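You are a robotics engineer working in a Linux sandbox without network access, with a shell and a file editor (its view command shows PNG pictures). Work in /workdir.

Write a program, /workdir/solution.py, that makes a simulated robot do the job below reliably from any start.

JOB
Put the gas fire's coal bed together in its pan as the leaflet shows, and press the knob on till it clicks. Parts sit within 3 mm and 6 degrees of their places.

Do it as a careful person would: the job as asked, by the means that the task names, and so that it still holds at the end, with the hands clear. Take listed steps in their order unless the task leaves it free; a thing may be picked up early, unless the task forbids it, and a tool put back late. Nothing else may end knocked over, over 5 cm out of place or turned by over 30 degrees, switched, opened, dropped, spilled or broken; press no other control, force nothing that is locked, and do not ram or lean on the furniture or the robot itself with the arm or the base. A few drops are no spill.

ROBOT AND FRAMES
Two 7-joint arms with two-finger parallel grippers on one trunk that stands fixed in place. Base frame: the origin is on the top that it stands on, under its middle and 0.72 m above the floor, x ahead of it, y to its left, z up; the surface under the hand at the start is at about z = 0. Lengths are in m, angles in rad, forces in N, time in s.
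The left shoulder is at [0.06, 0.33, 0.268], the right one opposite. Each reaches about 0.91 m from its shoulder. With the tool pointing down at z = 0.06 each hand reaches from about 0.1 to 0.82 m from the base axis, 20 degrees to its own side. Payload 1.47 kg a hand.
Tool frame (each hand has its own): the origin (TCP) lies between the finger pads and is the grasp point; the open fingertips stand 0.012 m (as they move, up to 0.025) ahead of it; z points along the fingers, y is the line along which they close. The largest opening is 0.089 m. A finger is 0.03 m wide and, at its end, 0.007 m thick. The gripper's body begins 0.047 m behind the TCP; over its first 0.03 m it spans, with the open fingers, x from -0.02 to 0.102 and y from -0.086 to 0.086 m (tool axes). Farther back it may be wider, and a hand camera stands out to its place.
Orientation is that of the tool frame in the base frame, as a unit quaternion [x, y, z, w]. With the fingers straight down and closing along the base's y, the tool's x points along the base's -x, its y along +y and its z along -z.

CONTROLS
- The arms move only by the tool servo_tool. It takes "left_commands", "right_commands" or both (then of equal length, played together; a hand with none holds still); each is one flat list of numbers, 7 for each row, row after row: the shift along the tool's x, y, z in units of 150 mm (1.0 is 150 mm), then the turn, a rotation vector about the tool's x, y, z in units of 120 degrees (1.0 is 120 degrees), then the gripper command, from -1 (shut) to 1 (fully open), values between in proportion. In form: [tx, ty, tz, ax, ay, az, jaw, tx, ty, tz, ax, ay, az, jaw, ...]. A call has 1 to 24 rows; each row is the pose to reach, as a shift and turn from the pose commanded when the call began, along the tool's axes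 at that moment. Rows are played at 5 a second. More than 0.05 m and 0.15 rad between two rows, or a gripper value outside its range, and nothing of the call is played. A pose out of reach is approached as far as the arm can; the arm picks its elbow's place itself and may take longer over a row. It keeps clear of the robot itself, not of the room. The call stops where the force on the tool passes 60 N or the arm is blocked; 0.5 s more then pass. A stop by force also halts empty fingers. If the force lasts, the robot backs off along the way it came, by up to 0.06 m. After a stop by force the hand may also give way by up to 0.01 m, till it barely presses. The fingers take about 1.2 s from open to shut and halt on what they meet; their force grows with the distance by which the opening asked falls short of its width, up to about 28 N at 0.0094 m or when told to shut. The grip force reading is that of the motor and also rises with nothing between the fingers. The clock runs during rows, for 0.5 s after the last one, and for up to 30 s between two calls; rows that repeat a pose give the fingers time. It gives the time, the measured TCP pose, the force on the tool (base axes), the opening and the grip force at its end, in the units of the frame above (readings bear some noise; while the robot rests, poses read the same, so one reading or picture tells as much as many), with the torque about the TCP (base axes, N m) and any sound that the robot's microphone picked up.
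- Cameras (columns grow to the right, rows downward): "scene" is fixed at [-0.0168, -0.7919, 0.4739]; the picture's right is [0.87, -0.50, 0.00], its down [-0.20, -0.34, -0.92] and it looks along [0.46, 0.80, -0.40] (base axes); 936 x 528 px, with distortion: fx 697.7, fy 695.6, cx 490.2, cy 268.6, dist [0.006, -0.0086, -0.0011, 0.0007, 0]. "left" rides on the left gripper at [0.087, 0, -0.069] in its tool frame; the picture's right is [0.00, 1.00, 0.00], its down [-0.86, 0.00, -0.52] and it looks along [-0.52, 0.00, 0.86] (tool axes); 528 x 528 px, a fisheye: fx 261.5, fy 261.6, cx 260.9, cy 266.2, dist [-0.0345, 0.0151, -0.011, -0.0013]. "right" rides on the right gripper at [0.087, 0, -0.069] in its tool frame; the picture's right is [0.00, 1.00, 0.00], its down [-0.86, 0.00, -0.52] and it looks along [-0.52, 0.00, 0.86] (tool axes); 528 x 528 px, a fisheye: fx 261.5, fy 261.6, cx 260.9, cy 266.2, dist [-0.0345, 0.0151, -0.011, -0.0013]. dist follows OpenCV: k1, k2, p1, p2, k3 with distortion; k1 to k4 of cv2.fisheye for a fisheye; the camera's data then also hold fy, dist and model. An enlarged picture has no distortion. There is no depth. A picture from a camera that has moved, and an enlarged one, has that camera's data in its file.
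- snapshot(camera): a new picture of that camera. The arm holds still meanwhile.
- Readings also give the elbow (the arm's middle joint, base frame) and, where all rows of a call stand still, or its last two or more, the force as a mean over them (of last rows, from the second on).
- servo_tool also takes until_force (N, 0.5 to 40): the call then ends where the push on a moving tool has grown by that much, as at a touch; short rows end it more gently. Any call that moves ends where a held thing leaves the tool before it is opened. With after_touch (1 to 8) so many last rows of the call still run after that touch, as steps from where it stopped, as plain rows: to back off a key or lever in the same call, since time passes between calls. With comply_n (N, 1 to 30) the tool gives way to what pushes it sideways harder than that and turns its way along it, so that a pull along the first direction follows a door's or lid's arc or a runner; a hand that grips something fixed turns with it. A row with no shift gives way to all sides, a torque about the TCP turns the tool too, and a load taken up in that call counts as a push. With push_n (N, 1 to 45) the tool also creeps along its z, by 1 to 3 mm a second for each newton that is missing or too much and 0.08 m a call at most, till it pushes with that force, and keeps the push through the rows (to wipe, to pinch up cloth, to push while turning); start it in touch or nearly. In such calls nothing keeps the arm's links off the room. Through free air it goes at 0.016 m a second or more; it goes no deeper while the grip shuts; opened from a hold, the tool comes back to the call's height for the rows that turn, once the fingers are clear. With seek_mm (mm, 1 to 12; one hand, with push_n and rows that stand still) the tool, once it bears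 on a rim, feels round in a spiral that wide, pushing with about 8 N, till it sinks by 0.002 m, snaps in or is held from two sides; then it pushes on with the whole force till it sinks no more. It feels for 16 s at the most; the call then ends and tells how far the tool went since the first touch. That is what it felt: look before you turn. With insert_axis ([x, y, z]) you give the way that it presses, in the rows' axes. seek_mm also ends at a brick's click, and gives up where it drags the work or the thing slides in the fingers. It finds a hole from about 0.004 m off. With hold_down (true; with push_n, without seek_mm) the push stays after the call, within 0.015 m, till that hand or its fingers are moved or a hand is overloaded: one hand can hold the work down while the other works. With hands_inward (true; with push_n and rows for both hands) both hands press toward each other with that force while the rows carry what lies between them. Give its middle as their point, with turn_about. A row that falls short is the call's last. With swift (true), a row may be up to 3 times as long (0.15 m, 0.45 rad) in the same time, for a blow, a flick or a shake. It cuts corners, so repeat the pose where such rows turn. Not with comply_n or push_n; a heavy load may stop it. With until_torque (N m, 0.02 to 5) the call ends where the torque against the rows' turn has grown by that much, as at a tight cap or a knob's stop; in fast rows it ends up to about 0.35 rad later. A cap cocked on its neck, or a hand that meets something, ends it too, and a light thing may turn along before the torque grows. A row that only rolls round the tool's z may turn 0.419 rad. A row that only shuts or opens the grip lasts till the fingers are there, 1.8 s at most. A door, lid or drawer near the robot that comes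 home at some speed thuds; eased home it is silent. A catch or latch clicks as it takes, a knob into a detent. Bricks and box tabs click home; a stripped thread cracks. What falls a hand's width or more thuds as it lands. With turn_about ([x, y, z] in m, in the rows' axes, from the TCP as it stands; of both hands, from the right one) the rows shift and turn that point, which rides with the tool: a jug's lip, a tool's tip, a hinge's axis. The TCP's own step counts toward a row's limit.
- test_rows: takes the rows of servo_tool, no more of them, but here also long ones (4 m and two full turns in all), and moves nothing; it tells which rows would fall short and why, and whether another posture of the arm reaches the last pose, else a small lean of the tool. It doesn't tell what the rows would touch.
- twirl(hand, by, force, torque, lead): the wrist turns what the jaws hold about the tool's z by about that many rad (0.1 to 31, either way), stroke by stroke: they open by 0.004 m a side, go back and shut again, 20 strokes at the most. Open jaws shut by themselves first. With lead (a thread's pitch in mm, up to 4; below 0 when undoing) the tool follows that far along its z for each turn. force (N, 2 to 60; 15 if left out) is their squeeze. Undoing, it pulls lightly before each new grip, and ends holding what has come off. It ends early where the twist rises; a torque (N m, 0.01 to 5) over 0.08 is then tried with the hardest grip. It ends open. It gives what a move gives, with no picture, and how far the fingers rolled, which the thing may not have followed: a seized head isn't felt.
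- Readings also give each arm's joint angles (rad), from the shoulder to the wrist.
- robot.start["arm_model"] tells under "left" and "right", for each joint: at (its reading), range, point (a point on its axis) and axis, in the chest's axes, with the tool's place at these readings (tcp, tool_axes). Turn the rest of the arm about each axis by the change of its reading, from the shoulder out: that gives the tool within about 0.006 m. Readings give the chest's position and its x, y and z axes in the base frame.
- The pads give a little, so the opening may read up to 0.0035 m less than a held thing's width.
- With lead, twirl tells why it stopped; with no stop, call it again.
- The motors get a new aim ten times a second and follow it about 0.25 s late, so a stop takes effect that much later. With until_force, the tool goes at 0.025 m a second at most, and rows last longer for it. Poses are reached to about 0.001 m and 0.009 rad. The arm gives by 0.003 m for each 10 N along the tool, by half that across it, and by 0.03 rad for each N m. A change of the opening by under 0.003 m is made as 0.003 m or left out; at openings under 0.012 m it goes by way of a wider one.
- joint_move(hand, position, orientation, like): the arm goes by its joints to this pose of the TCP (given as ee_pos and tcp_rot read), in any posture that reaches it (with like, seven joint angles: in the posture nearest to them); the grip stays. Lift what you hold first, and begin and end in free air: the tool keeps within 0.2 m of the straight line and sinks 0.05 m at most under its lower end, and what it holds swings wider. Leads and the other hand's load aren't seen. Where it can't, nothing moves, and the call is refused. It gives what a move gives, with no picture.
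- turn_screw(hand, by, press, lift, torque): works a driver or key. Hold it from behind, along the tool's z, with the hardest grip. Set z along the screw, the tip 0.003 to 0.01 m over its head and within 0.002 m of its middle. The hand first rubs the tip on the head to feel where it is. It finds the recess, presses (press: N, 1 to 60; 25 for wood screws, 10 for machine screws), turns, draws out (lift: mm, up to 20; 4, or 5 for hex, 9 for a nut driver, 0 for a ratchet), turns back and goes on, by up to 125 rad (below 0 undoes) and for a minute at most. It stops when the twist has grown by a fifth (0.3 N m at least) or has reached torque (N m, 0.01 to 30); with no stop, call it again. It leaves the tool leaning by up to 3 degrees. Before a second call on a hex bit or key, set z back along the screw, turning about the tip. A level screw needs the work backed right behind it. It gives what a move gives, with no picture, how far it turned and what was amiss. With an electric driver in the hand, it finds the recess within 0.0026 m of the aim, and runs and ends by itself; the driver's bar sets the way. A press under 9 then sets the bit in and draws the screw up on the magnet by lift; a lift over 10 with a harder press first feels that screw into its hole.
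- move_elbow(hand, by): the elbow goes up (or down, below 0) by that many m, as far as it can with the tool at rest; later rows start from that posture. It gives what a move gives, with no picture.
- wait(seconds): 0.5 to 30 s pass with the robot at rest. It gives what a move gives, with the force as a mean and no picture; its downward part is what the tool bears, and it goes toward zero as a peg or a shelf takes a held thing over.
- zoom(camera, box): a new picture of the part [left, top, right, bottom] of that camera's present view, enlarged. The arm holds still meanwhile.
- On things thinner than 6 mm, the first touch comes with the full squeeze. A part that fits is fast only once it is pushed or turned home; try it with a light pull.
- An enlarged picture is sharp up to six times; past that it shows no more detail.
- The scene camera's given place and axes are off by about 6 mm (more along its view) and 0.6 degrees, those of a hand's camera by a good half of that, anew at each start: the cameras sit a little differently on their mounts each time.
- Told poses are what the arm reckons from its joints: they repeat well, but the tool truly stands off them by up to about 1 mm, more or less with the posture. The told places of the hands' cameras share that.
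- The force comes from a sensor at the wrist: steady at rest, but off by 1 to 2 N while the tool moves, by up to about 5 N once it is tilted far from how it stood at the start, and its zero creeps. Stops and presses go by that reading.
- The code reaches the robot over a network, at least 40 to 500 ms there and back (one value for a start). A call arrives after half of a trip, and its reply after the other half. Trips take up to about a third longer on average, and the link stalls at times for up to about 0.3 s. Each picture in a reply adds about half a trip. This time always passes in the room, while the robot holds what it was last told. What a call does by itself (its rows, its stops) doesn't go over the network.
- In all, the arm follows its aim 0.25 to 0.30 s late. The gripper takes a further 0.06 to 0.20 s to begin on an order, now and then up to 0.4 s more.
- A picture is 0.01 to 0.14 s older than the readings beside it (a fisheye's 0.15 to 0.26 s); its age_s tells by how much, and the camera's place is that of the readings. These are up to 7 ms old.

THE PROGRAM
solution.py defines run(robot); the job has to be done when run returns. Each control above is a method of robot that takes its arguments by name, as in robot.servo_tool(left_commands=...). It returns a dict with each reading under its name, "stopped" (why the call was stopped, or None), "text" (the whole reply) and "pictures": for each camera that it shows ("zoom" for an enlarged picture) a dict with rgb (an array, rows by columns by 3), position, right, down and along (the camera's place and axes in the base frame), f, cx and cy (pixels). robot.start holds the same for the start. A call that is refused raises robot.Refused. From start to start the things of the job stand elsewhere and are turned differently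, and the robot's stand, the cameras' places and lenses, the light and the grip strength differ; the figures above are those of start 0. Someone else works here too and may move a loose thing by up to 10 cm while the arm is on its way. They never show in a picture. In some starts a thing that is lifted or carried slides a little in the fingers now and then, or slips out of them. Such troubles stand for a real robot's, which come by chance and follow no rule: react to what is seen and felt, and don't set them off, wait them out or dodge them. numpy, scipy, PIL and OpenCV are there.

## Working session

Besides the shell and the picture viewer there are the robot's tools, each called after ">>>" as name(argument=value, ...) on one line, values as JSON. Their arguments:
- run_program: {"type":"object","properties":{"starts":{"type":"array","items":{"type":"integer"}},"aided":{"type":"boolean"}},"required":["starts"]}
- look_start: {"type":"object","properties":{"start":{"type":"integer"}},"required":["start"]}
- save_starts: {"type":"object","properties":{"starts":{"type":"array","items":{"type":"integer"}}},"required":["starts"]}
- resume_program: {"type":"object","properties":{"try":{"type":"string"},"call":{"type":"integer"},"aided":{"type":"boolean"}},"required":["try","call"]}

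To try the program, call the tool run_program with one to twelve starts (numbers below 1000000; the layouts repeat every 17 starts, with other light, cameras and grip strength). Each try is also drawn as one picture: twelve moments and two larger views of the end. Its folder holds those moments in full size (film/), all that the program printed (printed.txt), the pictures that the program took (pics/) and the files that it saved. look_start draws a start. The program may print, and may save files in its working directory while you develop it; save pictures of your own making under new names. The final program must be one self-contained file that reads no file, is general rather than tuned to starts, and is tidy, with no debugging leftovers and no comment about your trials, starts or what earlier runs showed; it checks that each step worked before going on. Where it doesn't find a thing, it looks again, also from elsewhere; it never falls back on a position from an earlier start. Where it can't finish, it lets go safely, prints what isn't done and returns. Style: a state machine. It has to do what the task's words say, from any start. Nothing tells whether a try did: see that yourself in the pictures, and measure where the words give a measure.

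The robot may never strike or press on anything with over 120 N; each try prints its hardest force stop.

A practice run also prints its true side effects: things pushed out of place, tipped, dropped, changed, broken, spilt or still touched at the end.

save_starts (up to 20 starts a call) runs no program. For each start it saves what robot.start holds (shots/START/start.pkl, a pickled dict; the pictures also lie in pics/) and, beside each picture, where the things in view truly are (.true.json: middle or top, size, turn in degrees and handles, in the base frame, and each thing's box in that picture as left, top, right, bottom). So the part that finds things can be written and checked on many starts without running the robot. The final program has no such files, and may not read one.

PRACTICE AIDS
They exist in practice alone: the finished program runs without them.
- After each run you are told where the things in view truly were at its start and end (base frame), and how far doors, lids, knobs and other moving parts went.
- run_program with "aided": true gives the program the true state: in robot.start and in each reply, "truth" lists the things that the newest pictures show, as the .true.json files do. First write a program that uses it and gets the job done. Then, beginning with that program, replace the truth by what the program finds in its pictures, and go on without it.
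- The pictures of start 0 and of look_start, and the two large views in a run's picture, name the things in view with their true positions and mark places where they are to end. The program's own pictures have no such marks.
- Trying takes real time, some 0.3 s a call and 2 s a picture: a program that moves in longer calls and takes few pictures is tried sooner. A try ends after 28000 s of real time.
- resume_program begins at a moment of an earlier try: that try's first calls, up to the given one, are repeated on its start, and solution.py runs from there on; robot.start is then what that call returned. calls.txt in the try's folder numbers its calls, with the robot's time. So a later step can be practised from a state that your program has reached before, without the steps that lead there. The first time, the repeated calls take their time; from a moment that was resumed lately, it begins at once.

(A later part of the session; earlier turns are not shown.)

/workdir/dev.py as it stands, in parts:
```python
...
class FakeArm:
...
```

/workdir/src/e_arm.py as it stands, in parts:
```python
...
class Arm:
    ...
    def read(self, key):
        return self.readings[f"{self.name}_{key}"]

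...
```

```bash
cd /workdir && cat src/c_view.py src/e_arm.py src/f_plan.py
```

```text
# ---------------------------------------------------------------- pictures

CHROMA_GAIN = 2.2


class View:
    """One picture with its camera. `told` is the camera's pose as the robot reports it."""

    def __init__(self, picture, arm=None, tool=None, opening=FULL_OPENING):
        self.arm, self.tool, self.opening = arm, tool, opening
        self.rgb = picture["rgb"]
        self.height, self.width = self.rgb.shape[:2]
        axes = np.array([picture["right"], picture["down"], picture["along"]], float).T
        self.told = pose(picture["position"], Rotation.from_matrix(axes).as_rotvec())
        self.f = np.array([picture["f"], picture.get("fy", picture["f"])], float)
        self.centre = np.array([picture["cx"], picture["cy"]], float)
        self.model, self.dist = picture.get("model"), picture.get("dist")
        log = np.log(cv2.GaussianBlur(self.rgb.astype(np.float32), (0, 0), 0.8) + 16.0)
        r, g, b = cv2.split(log)
        chroma = [cv2.GaussianBlur(c, (0, 0), 0.8) * CHROMA_GAIN for c in ((r - b) / 2.45, (2 * g - r - b) / 4.24)]
        self.colour = cv2.merge([(r + g + b) / 3] + chroma)

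    def project(self, P):
        """Pixels of points given in the camera's frame."""
        x, y, z = P[..., 0], P[..., 1], P[..., 2]
        k = self.dist
        if self.model == "fisheye":
            r = np.hypot(x, y) + 1e-12
            angle = np.arctan2(r, z)
            s = np.minimum(angle, 1.3) ** 2
            scale = angle * (1 + s * (k[0] + s * (k[1] + s * (k[2] + s * k[3])))) / r
            u, v = x * scale, y * scale
        else:
            z = np.maximum(z, 1e-3)
            u, v = x / z, y / z
            if self.model == "radial":
                s = np.minimum(u * u + v * v, 2.0)
                scale = 1 + s * (k[0] + s * (k[1] + s * k[4]))
                u, v = (u * scale + 2 * k[2] * u * v + k[3] * (s + 2 * u * u),
                        v * scale + k[2] * (s + 2 * v * v) + 2 * k[3] * u * v)
        return np.stack([u, v], axis=-1) * self.f + self.centre

    def shows(self, uv, margin=3.0):
        ok = ((uv > margin) & (uv < np.array([self.width, self.height]) - 1 - margin)).all(axis=-1)
        if self.model == "fisheye":
            ok &= np.linalg.norm(uv - self.centre, axis=-1) < 266 - margin
        return ok

    def sample(self, uv, image=None):
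        uv = uv.astype(np.float32)
        image = self.colour if image is None else image
        return cv2.remap(image, uv[..., 0], uv[..., 1], cv2.INTER_LINEAR, borderMode=cv2.BORDER_REPLICATE)


def visible_edges(view, shape, relative, screens=()):
    """Edge rows of a shape that the view shows, and whether each is part of the outline.

    `relative` takes the shape's frame to the camera's; screens are (shape, relative) of things in the way."""
    eye = inv(relative)[:3, 3]
    e = shape.edges
    sight = unit(eye - e[:, :3])
    a, b = (e[:, 6:9] * sight).sum(1), (e[:, 9:12] * sight).sum(1)
    outline = (a > 0) != (b > 0)
    keep = outline | ((a > 0.04) & (b > 0.04) & (e[:, 12] == 0))
    keep &= np.abs((e[:, 3:6] * sight).sum(1)) < 0.985
    seen = apply(relative, e[:, :3])
    keep &= (seen[:, 2] > 0.01) & view.shows(view.project(seen))
    index = np.flatnonzero(keep)
    index = index[~shape.hides(eye, e[index, :3] + 0.7 * MM * sight[index], -0.05 * MM)]
    for other, other_relative in screens:
        back = inv(other_relative)
        towards = apply(back @ relative, e[index, :3] + 2.5 * MM * sight[index])
        index = index[~other.hides(back[:3, 3], towards, 0.8 * MM)]
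    return e[index], outline[index]


def edge_pixels(view, edges, relative):
    """Pixel, unit normal in the picture and pixels per metre of each edge point."""
    seen = apply(relative, edges[:, :3])
    uv = view.project(seen)
    along = unit(view.project(seen + 0.2 * MM * edges[:, 3:6] @ relative[:3, :3].T) - uv)
    depth = np.linalg.norm(seen, axis=1) if view.model == "fisheye" else seen[:, 2]
    return uv, np.c_[-along[:, 1], along[:, 0]], view.f[0] / depth


def edge_peaks(view, uv, normal, reach, count=3):
    """The strongest colour steps across each edge point: offsets in pixels and strengths."""
    half = int(np.clip(math.ceil(reach), 3, 60)) + 1
    steps = np.arange(-half, half + 1.0)
    along = np.c_[normal[:, 1], -normal[:, 0]]
    line = uv[:, None] + steps[None, :, None] * normal[:, None]
    profile = sum(view.sample(line + s * along[:, None]) for s in (-3.0, -1.5, 0.0, 1.5, 3.0)) / 5
    strength = np.linalg.norm(profile[:, 2:] - profile[:, :-2], axis=2) / 2
    left, mid, right = strength[:, :-2], strength[:, 1:-1], strength[:, 2:]
    peak = np.where((mid > left) & (mid >= right), mid, 0.0)
    offset = steps[2:-2] + 0.5 * (left - right) / np.minimum(left - 2 * mid + right, -1e-6)
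    best = np.argsort(-peak, axis=1)[:, :count]
    return np.take_along_axis(offset, best, 1), np.take_along_axis(peak, best, 1)


class Sighting:
    """A shape in one view. `relative(x)` gives its pose in the camera's frame for the unknowns x."""

    def __init__(self, view, shape, relative, screens=(), weight=1.0):
        self.view, self.shape, self.relative, self.screens, self.weight = view, shape, relative, screens, weight

    def measure(self, x, reach):
        relative = self.relative(x)
        self.edges, self.outline = visible_edges(self.view, self.shape, relative, self.screens)
        if len(self.edges):
            self.uv, self.normal, self.scale = edge_pixels(self.view, self.edges, relative)
            self.offsets, self.strength = edge_peaks(self.view, self.uv, self.normal, reach * self.scale.max() + 2)

    def moved(self, x):
        """How far each edge point has gone across its edge since it was measured, in pixels."""
        uv = self.view.project(apply(self.relative(x), self.edges[:, :3]))
        return ((uv - self.uv) * self.normal).sum(1)

    def match(self, x, slack):
        """Gap (m) to the best colour step for each edge point, and the trust in it."""
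        gaps = (self.offsets - self.moved(x)[:, None]) / self.scale[:, None]
        slack = np.hypot(slack, 0.6 / self.scale)[:, None]
        clear = self.strength ** 2 / (self.strength ** 2 + 0.018 ** 2)
        trust = clear * np.exp(-0.5 * (gaps / slack) ** 2)
        best = np.argmax(trust * np.sqrt(self.strength), axis=1)[:, None]
        return np.take_along_axis(gaps, best, 1)[:, 0], np.take_along_axis(trust, best, 1)[:, 0]


class Fit:
    """Least squares over edge matches, from coarse to fine. The unknowns start at 0 with the given spreads."""

    def __init__(self, sightings, spread, reaches=(6, 3, 1.5), start=None):
        spread = np.asarray(spread, float)
        self.x = np.zeros(len(spread)) if start is None else np.array(start, float)
        self.spread = spread
        for reach in np.array(reaches) * MM:
            for s in sightings:
                s.measure(self.x, reach)
            seen = [s for s in sightings if len(s.edges)]
            slopes = [self.slope(s) for s in seen]
            for slack in (0.6 * reach, 0.45 * reach, 0.3 * reach, 0.3 * reach):
                self.step(seen, slopes, slack)
        total = sum((s.edges[:, 13]).sum() for s in seen)
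        self.count = sum(len(s.edges) for s in seen)
        self.score = sum(s.match(self.x, 0.6 * MM)[1] @ s.edges[:, 13] for s in seen) / max(total, 1e-9)

    def slope(self, s):
        base = s.moved(self.x)
        return np.stack([s.moved(self.x + 1e-5 * d) - base for d in np.eye(len(self.x))], 1) / 1e-5 / s.scale[:, None]

    def step(self, seen, slopes, slack):
        H, g = np.diag(self.spread ** -2.0), -self.x / self.spread ** 2
        for s, J in zip(seen, slopes):
            gap, trust = s.match(self.x, slack)
            w = s.weight * trust * s.edges[:, 13] / ((0.8 * MM) ** 2 + (1.5 / s.scale) ** 2)
            H = H + J.T @ (J * w[:, None])
            g = g + J.T @ (w * gap)
        self.x = self.x + np.linalg.solve(H, g)
        self.spread_left = np.sqrt(np.diag(np.linalg.inv(H)))


# ---------------------------------------------------------------- the arms

ROW_SHIFT, ROW_TURN = 0.04, 0.13
ROWS_PER_CALL = 20
WRIST_BACK, WRIST_OFFSET = 0.247, 0.076
ARM_SHORTEST, ARM_LONGEST = 0.125, 0.642


def between(a, b, share):
    turn = pose(rotvec=share * rotvec_of(inv(a) @ b))
    return shifted(a @ turn, share * (b[:3, 3] - a[:3, 3]))


def apart(a, b):
    """Distance and angle between two poses."""
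    return np.linalg.norm(a[:3, 3] - b[:3, 3]), np.linalg.norm(rotvec_of(inv(a) @ b))


def line(a, b, step=ROW_SHIFT):
    distance, angle = apart(a, b)
    n = max(1, math.ceil(max(distance / step, angle / ROW_TURN)))
    return [between(a, b, (i + 1) / n) for i in range(n)]


class Arm:
    """One arm: its readings, the pose it was last told to take, and the calls that move it."""

    def __init__(self, robot, readings, name):
        self.robot, self.readings, self.name = robot, readings, name
        self.side = 1 if name == "left" else -1
        chest = np.array(robot.start["chest position"])
        self.shoulder = chest + np.array(robot.start["arm_model"][name]["point"][0]) @ robot.start["chest axes"]
        self.aim = self.tool
        self.order = self.opening
        self.mount = np.eye(4)
        self.calibrated = False

    def read(self, key):
        return self.readings[f"{self.name}_{key}"]

    @property
    def tool(self):
        return pose(self.read("ee_pos"), Rotation.from_quat(self.read("tcp_rot")).as_rotvec())

    @property
    def opening(self):
        return float(np.clip(self.read("grip_width"), 0, FULL_OPENING))

    def call(self, control, **arguments):
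        reply = getattr(self.robot, control)(**arguments)
        self.readings.update(reply)
        return reply

    def rows(self, poses):
        jaw = 2 * self.order / FULL_OPENING - 1
        numbers, turn = [], np.zeros(3)
        for step in (inv(self.aim) @ p for p in poses):
            short = rotvec_of(step)
            turn = min((short, short - 2 * math.pi * unit(short)), key=lambda r: np.linalg.norm(r - turn))
            numbers += [*step[:3, 3] / 0.15, *turn / math.radians(120), jaw]
        return {f"{self.name}_commands": [float(n) for n in numbers]}

    def play(self, poses, **options):
        """Go through the poses. Tells whether the last one was reached."""
        for first in range(0, len(poses), ROWS_PER_CALL):
            chunk = poses[first:first + ROWS_PER_CALL]
            reply = self.call("servo_tool", **self.rows(chunk), **options)
            distance, angle = apart(chunk[-1], self.tool)
            self.aim = chunk[-1] if distance < 0.9 * MM and angle < 0.007 else self.tool
            if reply["stopped"] or distance > 8 * MM or angle > 0.06:
                return False
        return True

    def move(self, target, step=ROW_SHIFT, **options):
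        return self.play(line(self.aim, target, step), **options)

    def grip(self, opening):
        self.order = min(opening, FULL_OPENING)
        self.call("servo_tool", **self.rows([self.aim]))

    def rest(self, seconds=0.5):
        self.call("wait", seconds=seconds)

    def can_follow(self, poses):
        """Ask the robot whether it can go through these poses; it moves nothing."""
        picks = np.unique(np.linspace(0, len(poses) - 1, 24).round().astype(int))
        try:
            return "fall short" not in self.robot.test_rows(**self.rows([poses[i] for i in picks]))["text"]
        except self.robot.Refused:
            return False

    def polar(self, T):
        """A pose as radius, bearing and height from the shoulder, the hand's tilt and its twist."""
        x, y = T[:2, 3] - self.shoulder[:2]
        bearing = math.atan2(y, x)
        local = flat(0, 0, 0, -bearing) @ T @ TOOL_DOWN
        tilt = unit(np.cross(UP, local[:3, 2])) * lean_of(local)
        return np.r_[math.hypot(x, y), bearing, T[2, 3], tilt[:2], yaw_of(pose(rotvec=-tilt) @ local)]

    def placed(self, polar):
        radius, bearing, height, tilt_x, tilt_y, twist = polar
        hand = pose((radius, 0, height), (tilt_x, tilt_y, 0)) @ flat(0, 0, 0, twist) @ TOOL_DOWN
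        return flat(*self.shoulder[:2], 0, bearing) @ hand

    def sweep(self, corners):
        """Poses along polar corners, near enough to each other to be rows."""
        poses = []
        for a, b in zip(corners, corners[1:]):
            d = np.abs(b - a)
            length = math.hypot(d[0], d[2], d[1] * max(a[0], b[0]))
            angle = abs(b[1] + b[5] - a[1] - a[5]) + math.hypot(d[3], d[4]) + 0.6 * d[1]
            n = math.ceil(max(length / ROW_SHIFT, angle / ROW_TURN) - 1e-6)
            poses += [self.placed(a + (b - a) * (i + 1) / n) for i in range(n)]
        return poses

    def stretch(self, T):
        """How far the wrist is from the shoulder with the tool at T."""
        wrist = T[:3, 3] - WRIST_BACK * T[:3, 2] - self.shoulder
        along = wrist @ T[:3, 2]
        return math.hypot(along, np.linalg.norm(wrist - along * T[:3, 2]) - WRIST_OFFSET)

    def strain(self, T):
        """How awkward a pose is for this arm; infinite where it is out of reach."""
        stretch, (_, bearing, _, _, _, twist) = self.stretch(T), self.polar(T)
        if stretch > ARM_LONGEST or abs(twist) > 2.75 or abs(bearing) > 2.3:
            return math.inf
        cramped, far = max(0.0, 0.16 - stretch) / 0.02, max(0.0, stretch - 0.55) / 0.05
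        return cramped ** 2 + far ** 2 + (twist / 1.8) ** 4 + max(0.0, -self.side * bearing - 0.9) * 2

    def picture(self, box=None):
        """A picture of the hand's camera, or an enlarged part of it."""
        if box is None:
            picture = self.robot.snapshot(camera=self.name)["pictures"][self.name]
        else:
            picture = self.robot.zoom(camera=self.name, box=[int(n) for n in box])["pictures"]["zoom"]
        return View(picture, self, self.tool, self.opening)


# ---------------------------------------------------------------- planning

HIGHEST = 0.42
LOOK_HEIGHT = 0.07
HOVER = 0.012
ROOM_TO_GRIP, ROOM_TO_RELEASE = 0.020, 0.010

COLUMN = Kind("column", Shape().solid(np.vstack([ring(64, -20, n=12), ring(64, 12, n=12)]), 0.0)
              .solid(np.vstack([ring(46, z, n=12) for z in (0, 330)]), 0.0), 0)
MAST = Kind("mast", Shape().solid(np.vstack([ring(50, z, n=12) for z in (0, 100)]), 0.0)
            .solid(np.vstack([ring(25, z, n=12) for z in (0, 700)]), 0.0), 0)


def mm(length):
    return round(length / MM)


def clearance(points, things):
    return min((thing.gap(points) for thing in things), default=1.0)


def whole_hand(opening):
    return np.vstack(hand_points(mm(opening)))


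def raised(T, height):
    return shifted(T, height * UP)


def grip_pose(kind, grip):
    """The tool's pose in the part's frame for one of its grips."""
    point, heading, lean = grip[0], math.radians(grip[1]), math.radians(grip[2])
    tips = np.array(point) * MM + 0.015 * abs(math.sin(lean)) * UP
    return tool_pose(tips, heading, lean) @ pose((0, 0, -fingertip(kind.width)))


def same_places(kind, where):
    """The poses in which a part fills the same place."""
    count = kind.turns or 24
    return [where @ flat(0, 0, 0, 2 * math.pi * i / count) for i in range(count)]


def crowding(T, opening, things, table):
    """The cost of coming straight down to T among these things; infinite where the hand would touch one."""
    fingers, body = (apply(T, p) for p in hand_points(mm(opening)))
    if body[:, 2].min() < table + 0.008:
        return math.inf
    points = np.vstack([fingers, body])
    gap = clearance(np.vstack([points + h * UP for h in (0, 0.02, 0.05, 0.08)]), things)
    return math.inf if gap < 0.002 else (max(0.0, 0.016 - gap) / 0.005) ** 2


def route(arm, start, end, points, things):
    """The lowest way from start to end on which these points of the tool keep clear of the things."""
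    a, b = arm.polar(start), arm.polar(end)
    enough = min(0.025, *(0.8 * clearance(apply(T, points), things) for T in (start, end)))
    ways = []
    for height in np.arange(max(a[2], b[2]), max(HIGHEST, a[2], b[2]) + 0.01, 0.03):
        for farthest in (1.0, 0.5, 0.36):
            out, over = a.copy(), b.copy()
            for corner in (out, over):
                corner[2] = height
                corner[0] = np.clip(corner[0], 0.25 if abs(a[1] - b[1]) > 0.3 else 0.0, farthest)
                while arm.stretch(arm.placed(corner)) > ARM_LONGEST and corner[0] > 0.3:
                    corner[0] -= 0.005
            poses = arm.sweep([a, out, over, b]) or [end]
            halves = [between(p, q, 0.5) for p, q in zip([start] + poses, poses)]
            gap = clearance(np.vstack([apply(T, points) for T in poses + halves]), things)
            if gap >= enough:
                yield poses
            elif gap > min(enough, 0.004):
                ways.append((-gap, len(ways), poses))
    for way in sorted(ways):
        yield way[2]
```

```bash
cd /workdir && cat dev.py devlog.py aided1.py col.py; ls runs/012_start102 runs/012_start102/pics | head -90
```

```text
import pickle,glob,sys
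for f in sorted(glob.glob('/workdir/src/[a-d]_*.py')): exec(compile(open(f).read(),f,'exec'))
np.set_printoptions(precision=3,suppress=True,linewidth=170)
def tool_of(st,h): return pose(st[h+'_ee_pos'],Rotation.from_quat(st[h+'_tcp_rot']).as_rotvec())
def overlay(s,x,sc=1.0,reach=0.002):
    s.measure(x,reach)
    im=cv2.resize(s.view.rgb[...,::-1],None,fx=sc,fy=sc,interpolation=cv2.INTER_CUBIC)
    return draw(im,s,x,sc)
def draw(im,s,x,sc=1.0):
    if len(s.edges):
        gap,tr=s.match(x,0.6*MM)
        for u,t in zip(s.uv,tr):
            cv2.circle(im,(int((u[0]+.5)*sc*16-8),int((u[1]+.5)*sc*16-8)),14,(0,255,0) if t>0.4 else (255,0,255),-1,cv2.LINE_AA,4)
    return im
def sheet(ims,n,out='v/a.png'):
    H=max(i.shape[0] for i in ims); W=max(i.shape[1] for i in ims)
    ims=[cv2.copyMakeBorder(i,0,H-i.shape[0],0,W-i.shape[1],0) for i in ims]
    while len(ims)%n: ims.append(np.zeros_like(ims[0]))
    cv2.imwrite(out,np.vstack([np.hstack(ims[i:i+n]) for i in range(0,len(ims),n)]))
def rectify(view,rel,xs,ys,res,plane=lambda X,Y:np.stack([X,Y,0*X],-1),grid=10):
    X,Y=np.meshgrid(np.arange(xs[0],xs[1],res),np.arange(ys[1],ys[0],-res))
    uv=view.project(apply(rel,plane(X,Y)*MM))
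    im=view.sample(uv,view.rgb)[...,::-1].copy()
    for x in np.arange(math.ceil(xs[0]/grid)*grid,xs[1],grid):
        c=int(round((x-xs[0])/res)); cv2.putText(im,f'{x:g}',(c-8,10),0,0.35,(0,255,255))
        for y in np.arange(math.ceil(ys[0]/grid)*grid,ys[1],grid):
            cv2.drawMarker(im,(c,int(round((ys[1]-y)/res))),(0,255,255),0,5)
    for y in np.arange(math.ceil(ys[0]/grid)*grid,ys[1],grid): cv2.putText(im,f'{y:g}',(0,int((ys[1]-y)/res)+4),0,0.35,(0,255,255))
    return im
KINDS={k.name:k for k in (PAN,RACK,STAND,PLAQUE,SUPPORT,CHEEK,FRET,COAL,KNOB)}; KINDS["gas fire leaflet"]=LEAFLET
def from_truth(t):
    k=KINDS[t["name"]]; T=flat(t["centre"][0],t["centre"][1],t["foot_top_z"][0],math.radians(t["yaw"]))
    return T@pose((0.03,0,0)) if k is PAN else T
class FakeArm:
    def __init__(s,name): s.name=name; s.mount=np.eye(4); s.calibrated=False
class Run:
    def __init__(s,d):
        s.d=d if d.startswith('runs') else glob.glob('runs/'+d)[0]; s.log=pickle.load(open(s.d+'/log.pkl','rb')); s.arms={h:FakeArm(h) for h in('left','right')}
    def view(s,l):
        if isinstance(l,int): l=s.log[l]
        pic=dict(l['pic']); pic['rgb']=cv2.imread(f"{s.d}/pics/{l['n']:03d}_{l['key']}.png")[...,::-1].copy(); h=l['cam']
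        v=View(pic) if h=='scene' else View(pic,s.arms[h],tool_of(l['st'],h),l['st'][h+'_grip_width'])
        v.l=l; return v
    def views(s,tag): return [s.view(l) for l in s.log if l['tag'].startswith(tag)]
def truths(v,kind=None): return [Thing(KINDS[t['name']],from_truth(t)) for t in v.l['truth'] if t['name'] in KINDS and (kind is None or KINDS[t['name']] is kind)]


import pickle as _pickle, time as _time
class Spy:
    """Development wrapper: numbers the calls and keeps readings and truth with each picture."""
    def __init__(s, robot):
        s.r=robot; s.start=robot.start; s.Refused=robot.Refused; s.n=0; s.log=[]; s.tag=""; s.extra={}
        s.st={k:v for k,v in robot.start.items() if k not in("pictures","arm_model","text")}; s.truth=robot.start.get("truth") or []; s.low={}
    def __getattr__(s, name):
        f=getattr(s.r,name)
        def g(**kw):
            s.n+=1
            r=f(**kw)
            if name not in("snapshot","zoom","test_rows"):
                s.st.update({k:v for k,v in r.items() if k not in("pictures","text","truth")})
                if r.get("heard"): print("   HEARD",r["heard"],"call",s.n)
                if r.get("stopped") and "as much as was asked" not in r["stopped"]: print("   STOPPED call",s.n,r["stopped"])
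                for h in("left","right"):
                    if h+"_elbow" in r and r[h+"_elbow"][2]<s.low.get(h,(9,))[0]: s.low[h]=(r[h+"_elbow"][2],s.n)
            if r.get("pictures"):
                s.truth=r.get("truth") or []
                k=list(r["pictures"])[0]
                s.log.append(dict(n=s.n,tag=s.tag,cam=kw.get("camera"),key=k,st=dict(s.st),truth=s.truth,pic={a:b for a,b in r["pictures"][k].items() if a!="rgb"},extra=dict(s.extra)))
            return r
        return g
    def save(s):
        print("lowest elbows",s.low,"pictures",len(s.log)); _pickle.dump(s.log,open("log.pkl","wb"))

KINDS={k.name:k for k in (PAN,RACK,STAND,PLAQUE,SUPPORT,CHEEK,FRET,COAL,KNOB)}; KINDS["gas fire leaflet"]=LEAFLET
def from_truth(t):
    k=KINDS[t["name"]]; T=flat(t["centre"][0],t["centre"][1],t["foot_top_z"][0],math.radians(t["yaw"]))
    return T@pose((0.03,0,0)) if k is PAN else T
class Aided:
    def __init__(s,robot):
        s.r=robot; s.readings=dict(robot.start); s.arms=[Arm(robot,s.readings,n) for n in("left","right")]; s.things=[]
        s.fixed=[Thing(COLUMN,pose((*a.shoulder[:2],0))) for a in s.arms]+[Thing(MAST,pose())]; s.held=None; s.done=[]
    def shot(s,arm,tag,box=None):
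        s.r.tag=tag; v=arm.picture(box)
        for name,k in KINDS.items():
            ts=[t for t in s.r.truth if t["name"]==name]; mine=[t for t in s.things if t.kind is k]
            cap={"side cheek":2,"moulded coal":3}.get(name,1)
            pairs=sorted((np.linalg.norm(from_truth(t)[:3,3]-m.pose[:3,3]),i,j) for i,t in enumerate(ts) for j,m in enumerate(mine))
            ui,uj=set(),set()
            for d,i,j in pairs:
                if i in ui or j in uj or (d>0.02 and len(mine)<cap): continue
                ui.add(i); uj.add(j); m=mine[j]; T=from_truth(ts[i])
                if m is not s.held and (d>0.003 or abs(ts[i]["tilt"]-m.tilt)>2): print("   MOVED",name,(1000*(T[:3,3]-m.pose[:3,3])).round(),"yaw",round(math.degrees(wrap(yaw_of(T)-yaw_of(m.pose)))),"tilt",ts[i]["tilt"],"at",tag,"call",s.r.n)
                m.pose=T; m.tilt=ts[i]["tilt"]; m.t=ts[i]
            for i,t in enumerate(ts):
                if i not in ui and len(mine)<cap: m=Thing(k,from_truth(t)); m.tilt=t["tilt"]; m.t=t; s.things.append(m); mine.append(m)
        return v
    def travel(s,arm,end,load=None,skip=None):
        pts=whole_hand(arm.opening)
        if load is not None: pts=np.vstack([pts,load])
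        things=[t for t in s.things if t is not skip]+s.fixed
        for i,poses in enumerate(route(arm,arm.aim,end,pts,things)):
            if arm.can_follow(poses):
                ok=arm.play(poses)
                if not ok: print("   travel failed",apart(arm.tool,end))
                return ok
            if i>5: break
        print("   NO ROUTE",arm.name,arm.polar(arm.aim).round(2),arm.polar(end).round(2)); return False
    def park(s,arm): s.travel(arm,arm.placed([0.3,arm.side*1.0,0.34,0,0,0]))
    def options(s,kind,goal):
        pan=[t for t in s.things if t.kind is PAN][0]; table=pan.pose[2,3]; out=[]
        for thing in s.things:
            if thing.kind is not kind or thing in s.done or (thing.tilt>8): continue
            others=[t for t in s.things if t is not thing]+s.fixed
            for arm in s.arms:
                cache={}
                for grip in kind.grips:
                    G=grip_pose(kind,grip); pick=thing.pose@G
                    c=max(arm.strain(pick),arm.strain(raised(pick,LOOK_HEIGHT)))+(abs(grip[2])/10 if kind is not FRET else 0)
                    if c==math.inf: continue
                    best=(math.inf,None)
                    for P in same_places(kind,pan.pose@goal):
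                        T=P@G; key=tuple(T.round(4).ravel()+0.0)
                        if kind.turns==0: P=P@flat(0,0,0,0)
                        if key not in cache:
                            k=max(arm.strain(T),arm.strain(raised(T,0.08)))
                            cache[key]=k+crowding(T,kind.width+ROOM_TO_RELEASE,others,table) if k<math.inf else k
                        if cache[key]<best[0]: best=(cache[key],P)
                    if best[1] is None: continue
                    c+=best[0]+crowding(pick,kind.width+ROOM_TO_GRIP,others,table)
                    if c<math.inf: out.append((c,len(out),thing,arm,grip,G,best[1]))
        return sorted(out)
    def step(s,kind,goal):
        for attempt in range(3):
            t0=_time.process_time(); opts=s.options(kind,goal); chosen=None
            for c,_,thing,arm,grip,G,P in opts[:12]:
                for a in s.arms:
                    if a is not arm and apart(a.aim,a.placed([0.3,a.side*1.0,0.34,0,0,0]))[0]>0.01: s.park(a)
                pick=thing.pose@G; place=P@G; pts=whole_hand(kind.width+ROOM_TO_GRIP)
                w1=next(route(arm,arm.aim,raised(pick,LOOK_HEIGHT),pts,s.things+s.fixed),None)
                w2=next(route(arm,raised(pick,0.04),raised(place,0.05),pts,[t for t in s.things if t is not thing]+s.fixed),None)
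                if w1 and w2 and arm.can_follow(w1[::3]+[w1[-1],pick]+w2[::3]+[w2[-1],place]): chosen=1; break
                print("   rejected",arm.name,grip,round(c,1),bool(w1),bool(w2))
            if not chosen: print("FAILED no option",kind.name,len(opts)); return
            print(kind.name,arm.name,grip,"cost %.1f"%c,"twist",arm.polar(pick)[5].round(2),arm.polar(place)[5].round(2),"cpu %.1f"%(_time.process_time()-t0),"call",s.r.n)
            pan=[t for t in s.things if t.kind is PAN][0]; rel=inv(pan.pose)@P
            if not arm.calibrated:
                arm.calibrated=True; c0=arm.polar(tool_pose(pan.pose[:3,3],0))
                for tw,z,r in((-1.5,0.30,0),(1.5,0.30,0),(0,0.2,-0.04)):
                    if s.travel(arm,arm.placed([min(c0[0]+r,0.58),c0[1],z,0,0,tw])): arm.rest(); s.shot(arm,"calib")
            arm.order=kind.width+ROOM_TO_GRIP; before=thing.pose
            if not s.travel(arm,raised(pick,LOOK_HEIGHT)): continue
            arm.rest(); s.shot(arm,"pre "+kind.name)
            if apart(before,thing.pose)[0]>0.004: continue
            arm.move(thing.pose@G,0.02); arm.rest(); before=thing.pose; s.shot(arm,"at "+kind.name)
            if apart(before,thing.pose)[0]>0.004: arm.move(raised(arm.aim,0.07)); continue
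            arm.grip(0); s.held=thing; inhand=inv(arm.tool)@thing.pose
            def dev(tag):
                s.shot(arm,tag+" "+kind.name); want=apply(arm.tool@inhand,kind.middle); d=arm.tool[:3,:3].T@(np.array(thing.t["centre"])-want)*1000
                bad=np.linalg.norm(d)>2.5 or thing.tilt>2
                print("     ","SLID" if bad else "",tag,d.round(1),"tilt",thing.tilt,"w",arm.opening,"f",arm.read("finger_force"),"call",s.r.n)
                return np.linalg.norm(d)>30
            arm.move(raised(arm.aim,0.04),0.02); arm.rest()
            lost=dev("lift")
            if not lost:
                load=apply(inhand,kind.shape.edges[::3,:3])
                hover=raised(pan.pose@rel@inv(inhand),kind.depth+HOVER)
                s.travel(arm,raised(hover,0.02),load,thing); arm.move(hover); arm.rest()
                lost=dev("hover")
            if lost:
                arm.rest(2); s.shot(arm,"lost"); arm.grip(0.06); arm.move(raised(arm.aim,0.1)); arm.rest(); s.shot(arm,"lost"); print("   LOST",thing.t); s.held=None; continue
            d=(pan.pose@rel)[:3,3]-thing.pose[:3,3]; d[2]=0
            if np.linalg.norm(d)>0.0016: arm.move(shifted(arm.aim,d))
            z0=arm.tool[2,3]
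            arm.move(raised(arm.aim,-HOVER-kind.depth-0.015),0.003,until_force=35 if kind is KNOB else 8)
            short=HOVER+kind.depth-(z0-arm.tool[2,3])
            arm.grip(kind.width+ROOM_TO_RELEASE); arm.move(raised(arm.aim,0.07),0.02); arm.rest(); s.shot(arm,"after "+kind.name); s.held=None
            e=(inv(pan.pose@goal)@thing.pose)[:3,3]*1000
            print("      short %.1f"%(short*1000),"end",e.round(1),"tilt",thing.tilt,"BAD" if np.abs(e).max()>2.5 else "",np.round(arm.read("joint angles"),1))
            if np.abs(e).max()<2.5: s.done.append(thing); return
    def run(s):
        for a in s.arms: a.move(shifted(a.aim,[0,0,max(0,0.33-a.aim[2,3])]))
        for a in sorted(s.arms,key=lambda a:-a.side*a.polar(a.aim)[1]): s.park(a)
        for a in s.arms:
            for az in (-0.45,0.55):
                s.travel(a,a.placed([0.36,a.side*az,0.34,0,-0.15,0])); a.rest(); s.shot(a,"survey")
        for kind,goal in STEPS: s.step(kind,goal)
        for a in s.arms: s.park(a)
        print("DONE",len(s.done))
def run(robot):
    spy=Spy(robot)
    try: Aided(spy).run()
    finally: spy.save()
exec(open('dev.py').read())
ims=[]; D={}
pts={PAN:[(x,y,34) for x in(-60,0,60) for y in(-55,-70,78)],PLAQUE:[(x,y,26) for x in range(-80,81,20) for y in(-8,0,8)],SUPPORT:[(x,y,50) for x in(-90,-32,32,90) for y in(-10,10)],RACK:[(x,y,22) for x in(-47,0,47) for y in(-40,0,40)],STAND:[(x,y,22) for x in(-60,0,60) for y in(-17,17)],COAL:[(x,y,35) for x in(-8,8) for y in(-8,8)],KNOB:[(x,y,22) for x in(-4,4) for y in(-4,4)],CHEEK:[(0,y,100) for y in(26,36,46)],FRET:[(x,0,60) for x in range(-100,101,25)],LEAFLET:[(x,-93,8) for x in range(-190,191,40)]}
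for d in sorted(glob.glob('runs/012*')):
    R=Run(d)
    for i,v in enumerate(R.views('survey')):
        if d[-3:] in('102','107','111','113'): ims.append(cv2.resize(v.rgb[...,::-1],None,fx=.85,fy=.85))
        for t in truths(v):
            if np.linalg.norm(t.pose[:2,3]-v.told[:2,3])>0.4: continue
            uv=v.project(apply(inv(v.told)@t.pose,np.array(pts[t.kind])*MM))
            if not v.shows(uv).all(): continue
            c=np.median(v.sample(uv[None])[0],0)
            uv=v.project(apply(inv(v.told)@t.pose,ring(t.kind.radius*1000+40,0,n=40))); uv=uv[v.shows(uv)]
            b=np.median(v.sample(uv[None])[0],0)
            D.setdefault(t.kind.name,[]).append(np.r_[c-b,c,b])
for k,a in D.items():
    a=np.array(a); print(k,len(a))
    for q in (2,15,50,85,98): print('   ',np.percentile(a,q,0).round(2))
sheet(ims,4)
runs/012_start102:
calls.txt
film
film.png
log.pkl
pics
printed.txt
solution.py

runs/012_start102/pics:
000_left.json
000_left.png
000_right.json
000_right.png
000_scene.json
000_scene.png
018_left.json
018_left.png
023_left.json
023_left.png
028_right.json
028_right.png
033_right.json
033_right.png
042_left.json
042_left.png
048_left.json
048_left.png
053_left.json
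053_left.png
058_left.json
058_left.png
061_left.json
061_left.png
068_left.json
068_left.png
071_left.json
071_left.png
076_left.json
076_left.png
083_left.json
083_left.png
089_left.json
089_left.png
100_right.json
100_right.png
106_right.json
106_right.png
111_right.json
111_right.png
115_right.json
115_right.png
119_right.json
119_right.png
123_right.json
123_right.png
125_right.json
125_right.png
130_right.json
130_right.png
135_right.json
135_right.png
138_right.json
138_right.png
143_right.json
143_right.png
150_right.json
150_right.png
156_right.json
156_right.png
162_right.json
162_right.png
166_right.json
166_right.png
170_right.json
170_right.png
172_right.json
172_right.png
177_right.json
177_right.png
182_right.json
182_right.png
185_right.json
185_right.png
190_right.json
190_right.png
195_right.json
195_right.png
201_right.json
201_right.png
```

```bash
cd /workdir && python - <<'E'
import re
s=open('dev.py').read()
s=s.replace("""s.arms={h:FakeArm(h) for h in('left','right')}
""","""s.arms={h:FakeArm(h) for h in('left','right')}
        fs=[f for f in sorted(glob.glob(s.d+'/pics/*.png'),key=lambda f:int(f.split('/')[-1].split('_')[0])) if not f.split('/')[-1].startswith('000')]
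        if len(fs)!=len(s.log): print('count mismatch',s.d,len(fs),len(s.log))
        for l,f in zip(s.log,fs): l['file']=f
""")
s=s.replace("""cv2.imread(f"{s.d}/pics/{l['n']:03d}_{l['key']}.png")""","cv2.imread(l['file'])")
open('dev.py','w').write(s)
E
head -30 runs/012_start102/calls.txt | cut -c1-150; python col.py
```

```text
1 0.8 s servo_tool
2 1.6 s servo_tool
3 1.7 s test_rows
4 6.3 s servo_tool
5 10.7 s servo_tool
6 10.8 s test_rows
7 15.4 s servo_tool
8 20.0 s servo_tool
9 20.8 s servo_tool
10 20.9 s test_rows
11 25.5 s servo_tool
12 26.3 s servo_tool
13 27.3 s wait
14 27.4 s snapshot
15 27.5 s test_rows
16 30.9 s servo_tool
17 32.0 s wait
18 32.1 s snapshot
19 32.2 s test_rows
20 36.6 s servo_tool
21 37.7 s wait
22 37.7 s snapshot
23 37.9 s test_rows
24 41.8 s servo_tool
25 42.9 s wait
26 43.0 s snapshot
27 43.1 s test_rows
28 45.9 s servo_tool
29 46.0 s test_rows
30 46.0 s test_rows
burner pan 26
    [-0.06 -0.85 -0.17  4.53 -0.   -0.09  4.41  0.3  -0.13]
    [ 0.12 -0.68 -0.12  4.74  0.04 -0.05  4.48  0.55 -0.05]
    [ 0.22 -0.52 -0.04  4.83  0.13 -0.02  4.62  0.64  0.02]
    [ 0.31 -0.42  0.05  5.01  0.19  0.03  4.78  0.78  0.1 ]
    [ 0.42 -0.2   0.11  5.13  0.28  0.05  4.95  1.1   0.14]
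burner plaque 23
    [ 0.3  -0.68 -0.14  4.67  0.26 -0.07  4.15  0.31 -0.1 ]
    [ 0.31 -0.53 -0.09  4.78  0.29 -0.02  4.37  0.54 -0.05]
    [ 0.45 -0.29  0.05  4.92  0.36  0.05  4.53  0.63  0.02]
    [ 0.51 -0.14  0.09  5.13  0.42  0.09  4.71  0.89  0.07]
    [0.53 0.01 0.16 5.26 0.54 0.1  4.79 1.21 0.16]
coal support 20
    [-0.24 -0.88 -0.23  4.27  0.12 -0.08  4.19  0.58 -0.12]
    [-0.18 -0.67 -0.12  4.32  0.14 -0.06  4.39  0.61 -0.07]
    [-0.06 -0.5  -0.05  4.43  0.19 -0.03  4.51  0.68  0.03]
    [ 0.03 -0.42  0.09  4.68  0.3   0.03  4.73  0.88  0.08]
    [ 0.14 -0.37  0.1   4.72  0.35  0.03  4.8   1.23  0.17]
moulded coal 79
    [-0.79 -0.79 -0.16  3.7  -0.02 -0.07  4.25  0.51 -0.13]
    [-0.74 -0.64 -0.13  3.82  0.04 -0.04  4.39  0.58 -0.1 ]
    [-0.61 -0.53 -0.05  3.93  0.12 -0.01  4.53  0.68  0.01]
    [-0.5  -0.44  0.07  4.04  0.25  0.01  4.7   0.81  0.12]
    [-0.39 -0.16  0.11  4.17  0.51  0.03  4.82  0.93  0.16]
brass fret 23
    [-0.09  0.    0.08  4.45  0.64  0.08  4.28  0.54 -0.13]
    [-0.02  0.14  0.09  4.59  0.77  0.15  4.41  0.58 -0.08]
    [0.15 0.2  0.19 4.76 0.91 0.21 4.64 0.63 0.01]
    [0.34 0.34 0.37 4.88 1.01 0.32 4.75 0.77 0.11]
    [0.41 0.44 0.47 5.06 1.18 0.42 4.83 0.92 0.13]
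valve knob 21
    [ 0.12 -0.26  0.    4.42  0.44  0.07  4.24  0.53 -0.13]
    [ 0.16  0.01  0.11  4.65  0.76  0.15  4.46  0.59 -0.08]
    [0.31 0.18 0.21 4.99 0.86 0.2  4.63 0.67 0.01]
    [0.43 0.3  0.35 5.11 1.   0.34 4.81 0.94 0.08]
    [0.44 0.44 0.41 5.33 1.33 0.41 4.98 1.04 0.1 ]
leaflet 9
    [ 0.2  -0.56 -0.06  4.77  0.13 -0.08  4.39  0.17 -0.07]
    [ 0.27 -0.13 -0.01  4.79  0.15 -0.07  4.47  0.18 -0.06]
    [ 0.38 -0.09 -0.01  4.94  0.18 -0.03  4.64  0.26 -0.04]
    [0.43 0.01 0.01 5.1  0.22 0.02 4.68 0.31 0.03]
    [0.49 0.04 0.04 5.11 0.26 0.05 4.76 0.75 0.06]
side cheek 39
    [-0.56 -0.66 -0.28  3.98 -0.01 -0.17  4.36  0.51 -0.13]
    [-0.29 -0.11 -0.21  4.32  0.5  -0.15  4.42  0.54 -0.08]
    [-0.17 -0.02 -0.04  4.51  0.63 -0.05  4.65  0.61  0.  ]
    [ 0.03  0.07 -0.02  4.57  0.68 -0.02  4.77  0.68  0.1 ]
    [0.23 0.09 0.03 4.73 0.89 0.   4.9  0.86 0.15]
fret stand 13
    [-0.01 -0.33 -0.07  4.57  0.29  0.    4.38  0.54 -0.12]
    [ 0.03 -0.31 -0.04  4.63  0.36  0.03  4.45  0.57 -0.08]
    [ 0.1  -0.22  0.04  4.72  0.41  0.06  4.6   0.66  0.01]
    [ 0.22 -0.14  0.16  4.79  0.54  0.11  4.73  0.71  0.11]
    [ 0.29 -0.03  0.2   4.82  0.57  0.16  4.8   0.78  0.14]
cheek rack 9
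    [-0.35 -0.32 -0.25  4.13  0.35 -0.17  4.45  0.53 -0.13]
    [-0.34 -0.27 -0.09  4.2   0.38 -0.13  4.48  0.55 -0.09]
    [-0.31 -0.23 -0.02  4.47  0.42  0.02  4.68  0.62 -0.  ]
    [-0.05 -0.06  0.1   4.73  0.58  0.05  4.81  0.69  0.1 ]
    [0.21 0.06 0.14 4.75 0.63 0.06 4.87 0.74 0.14]
```

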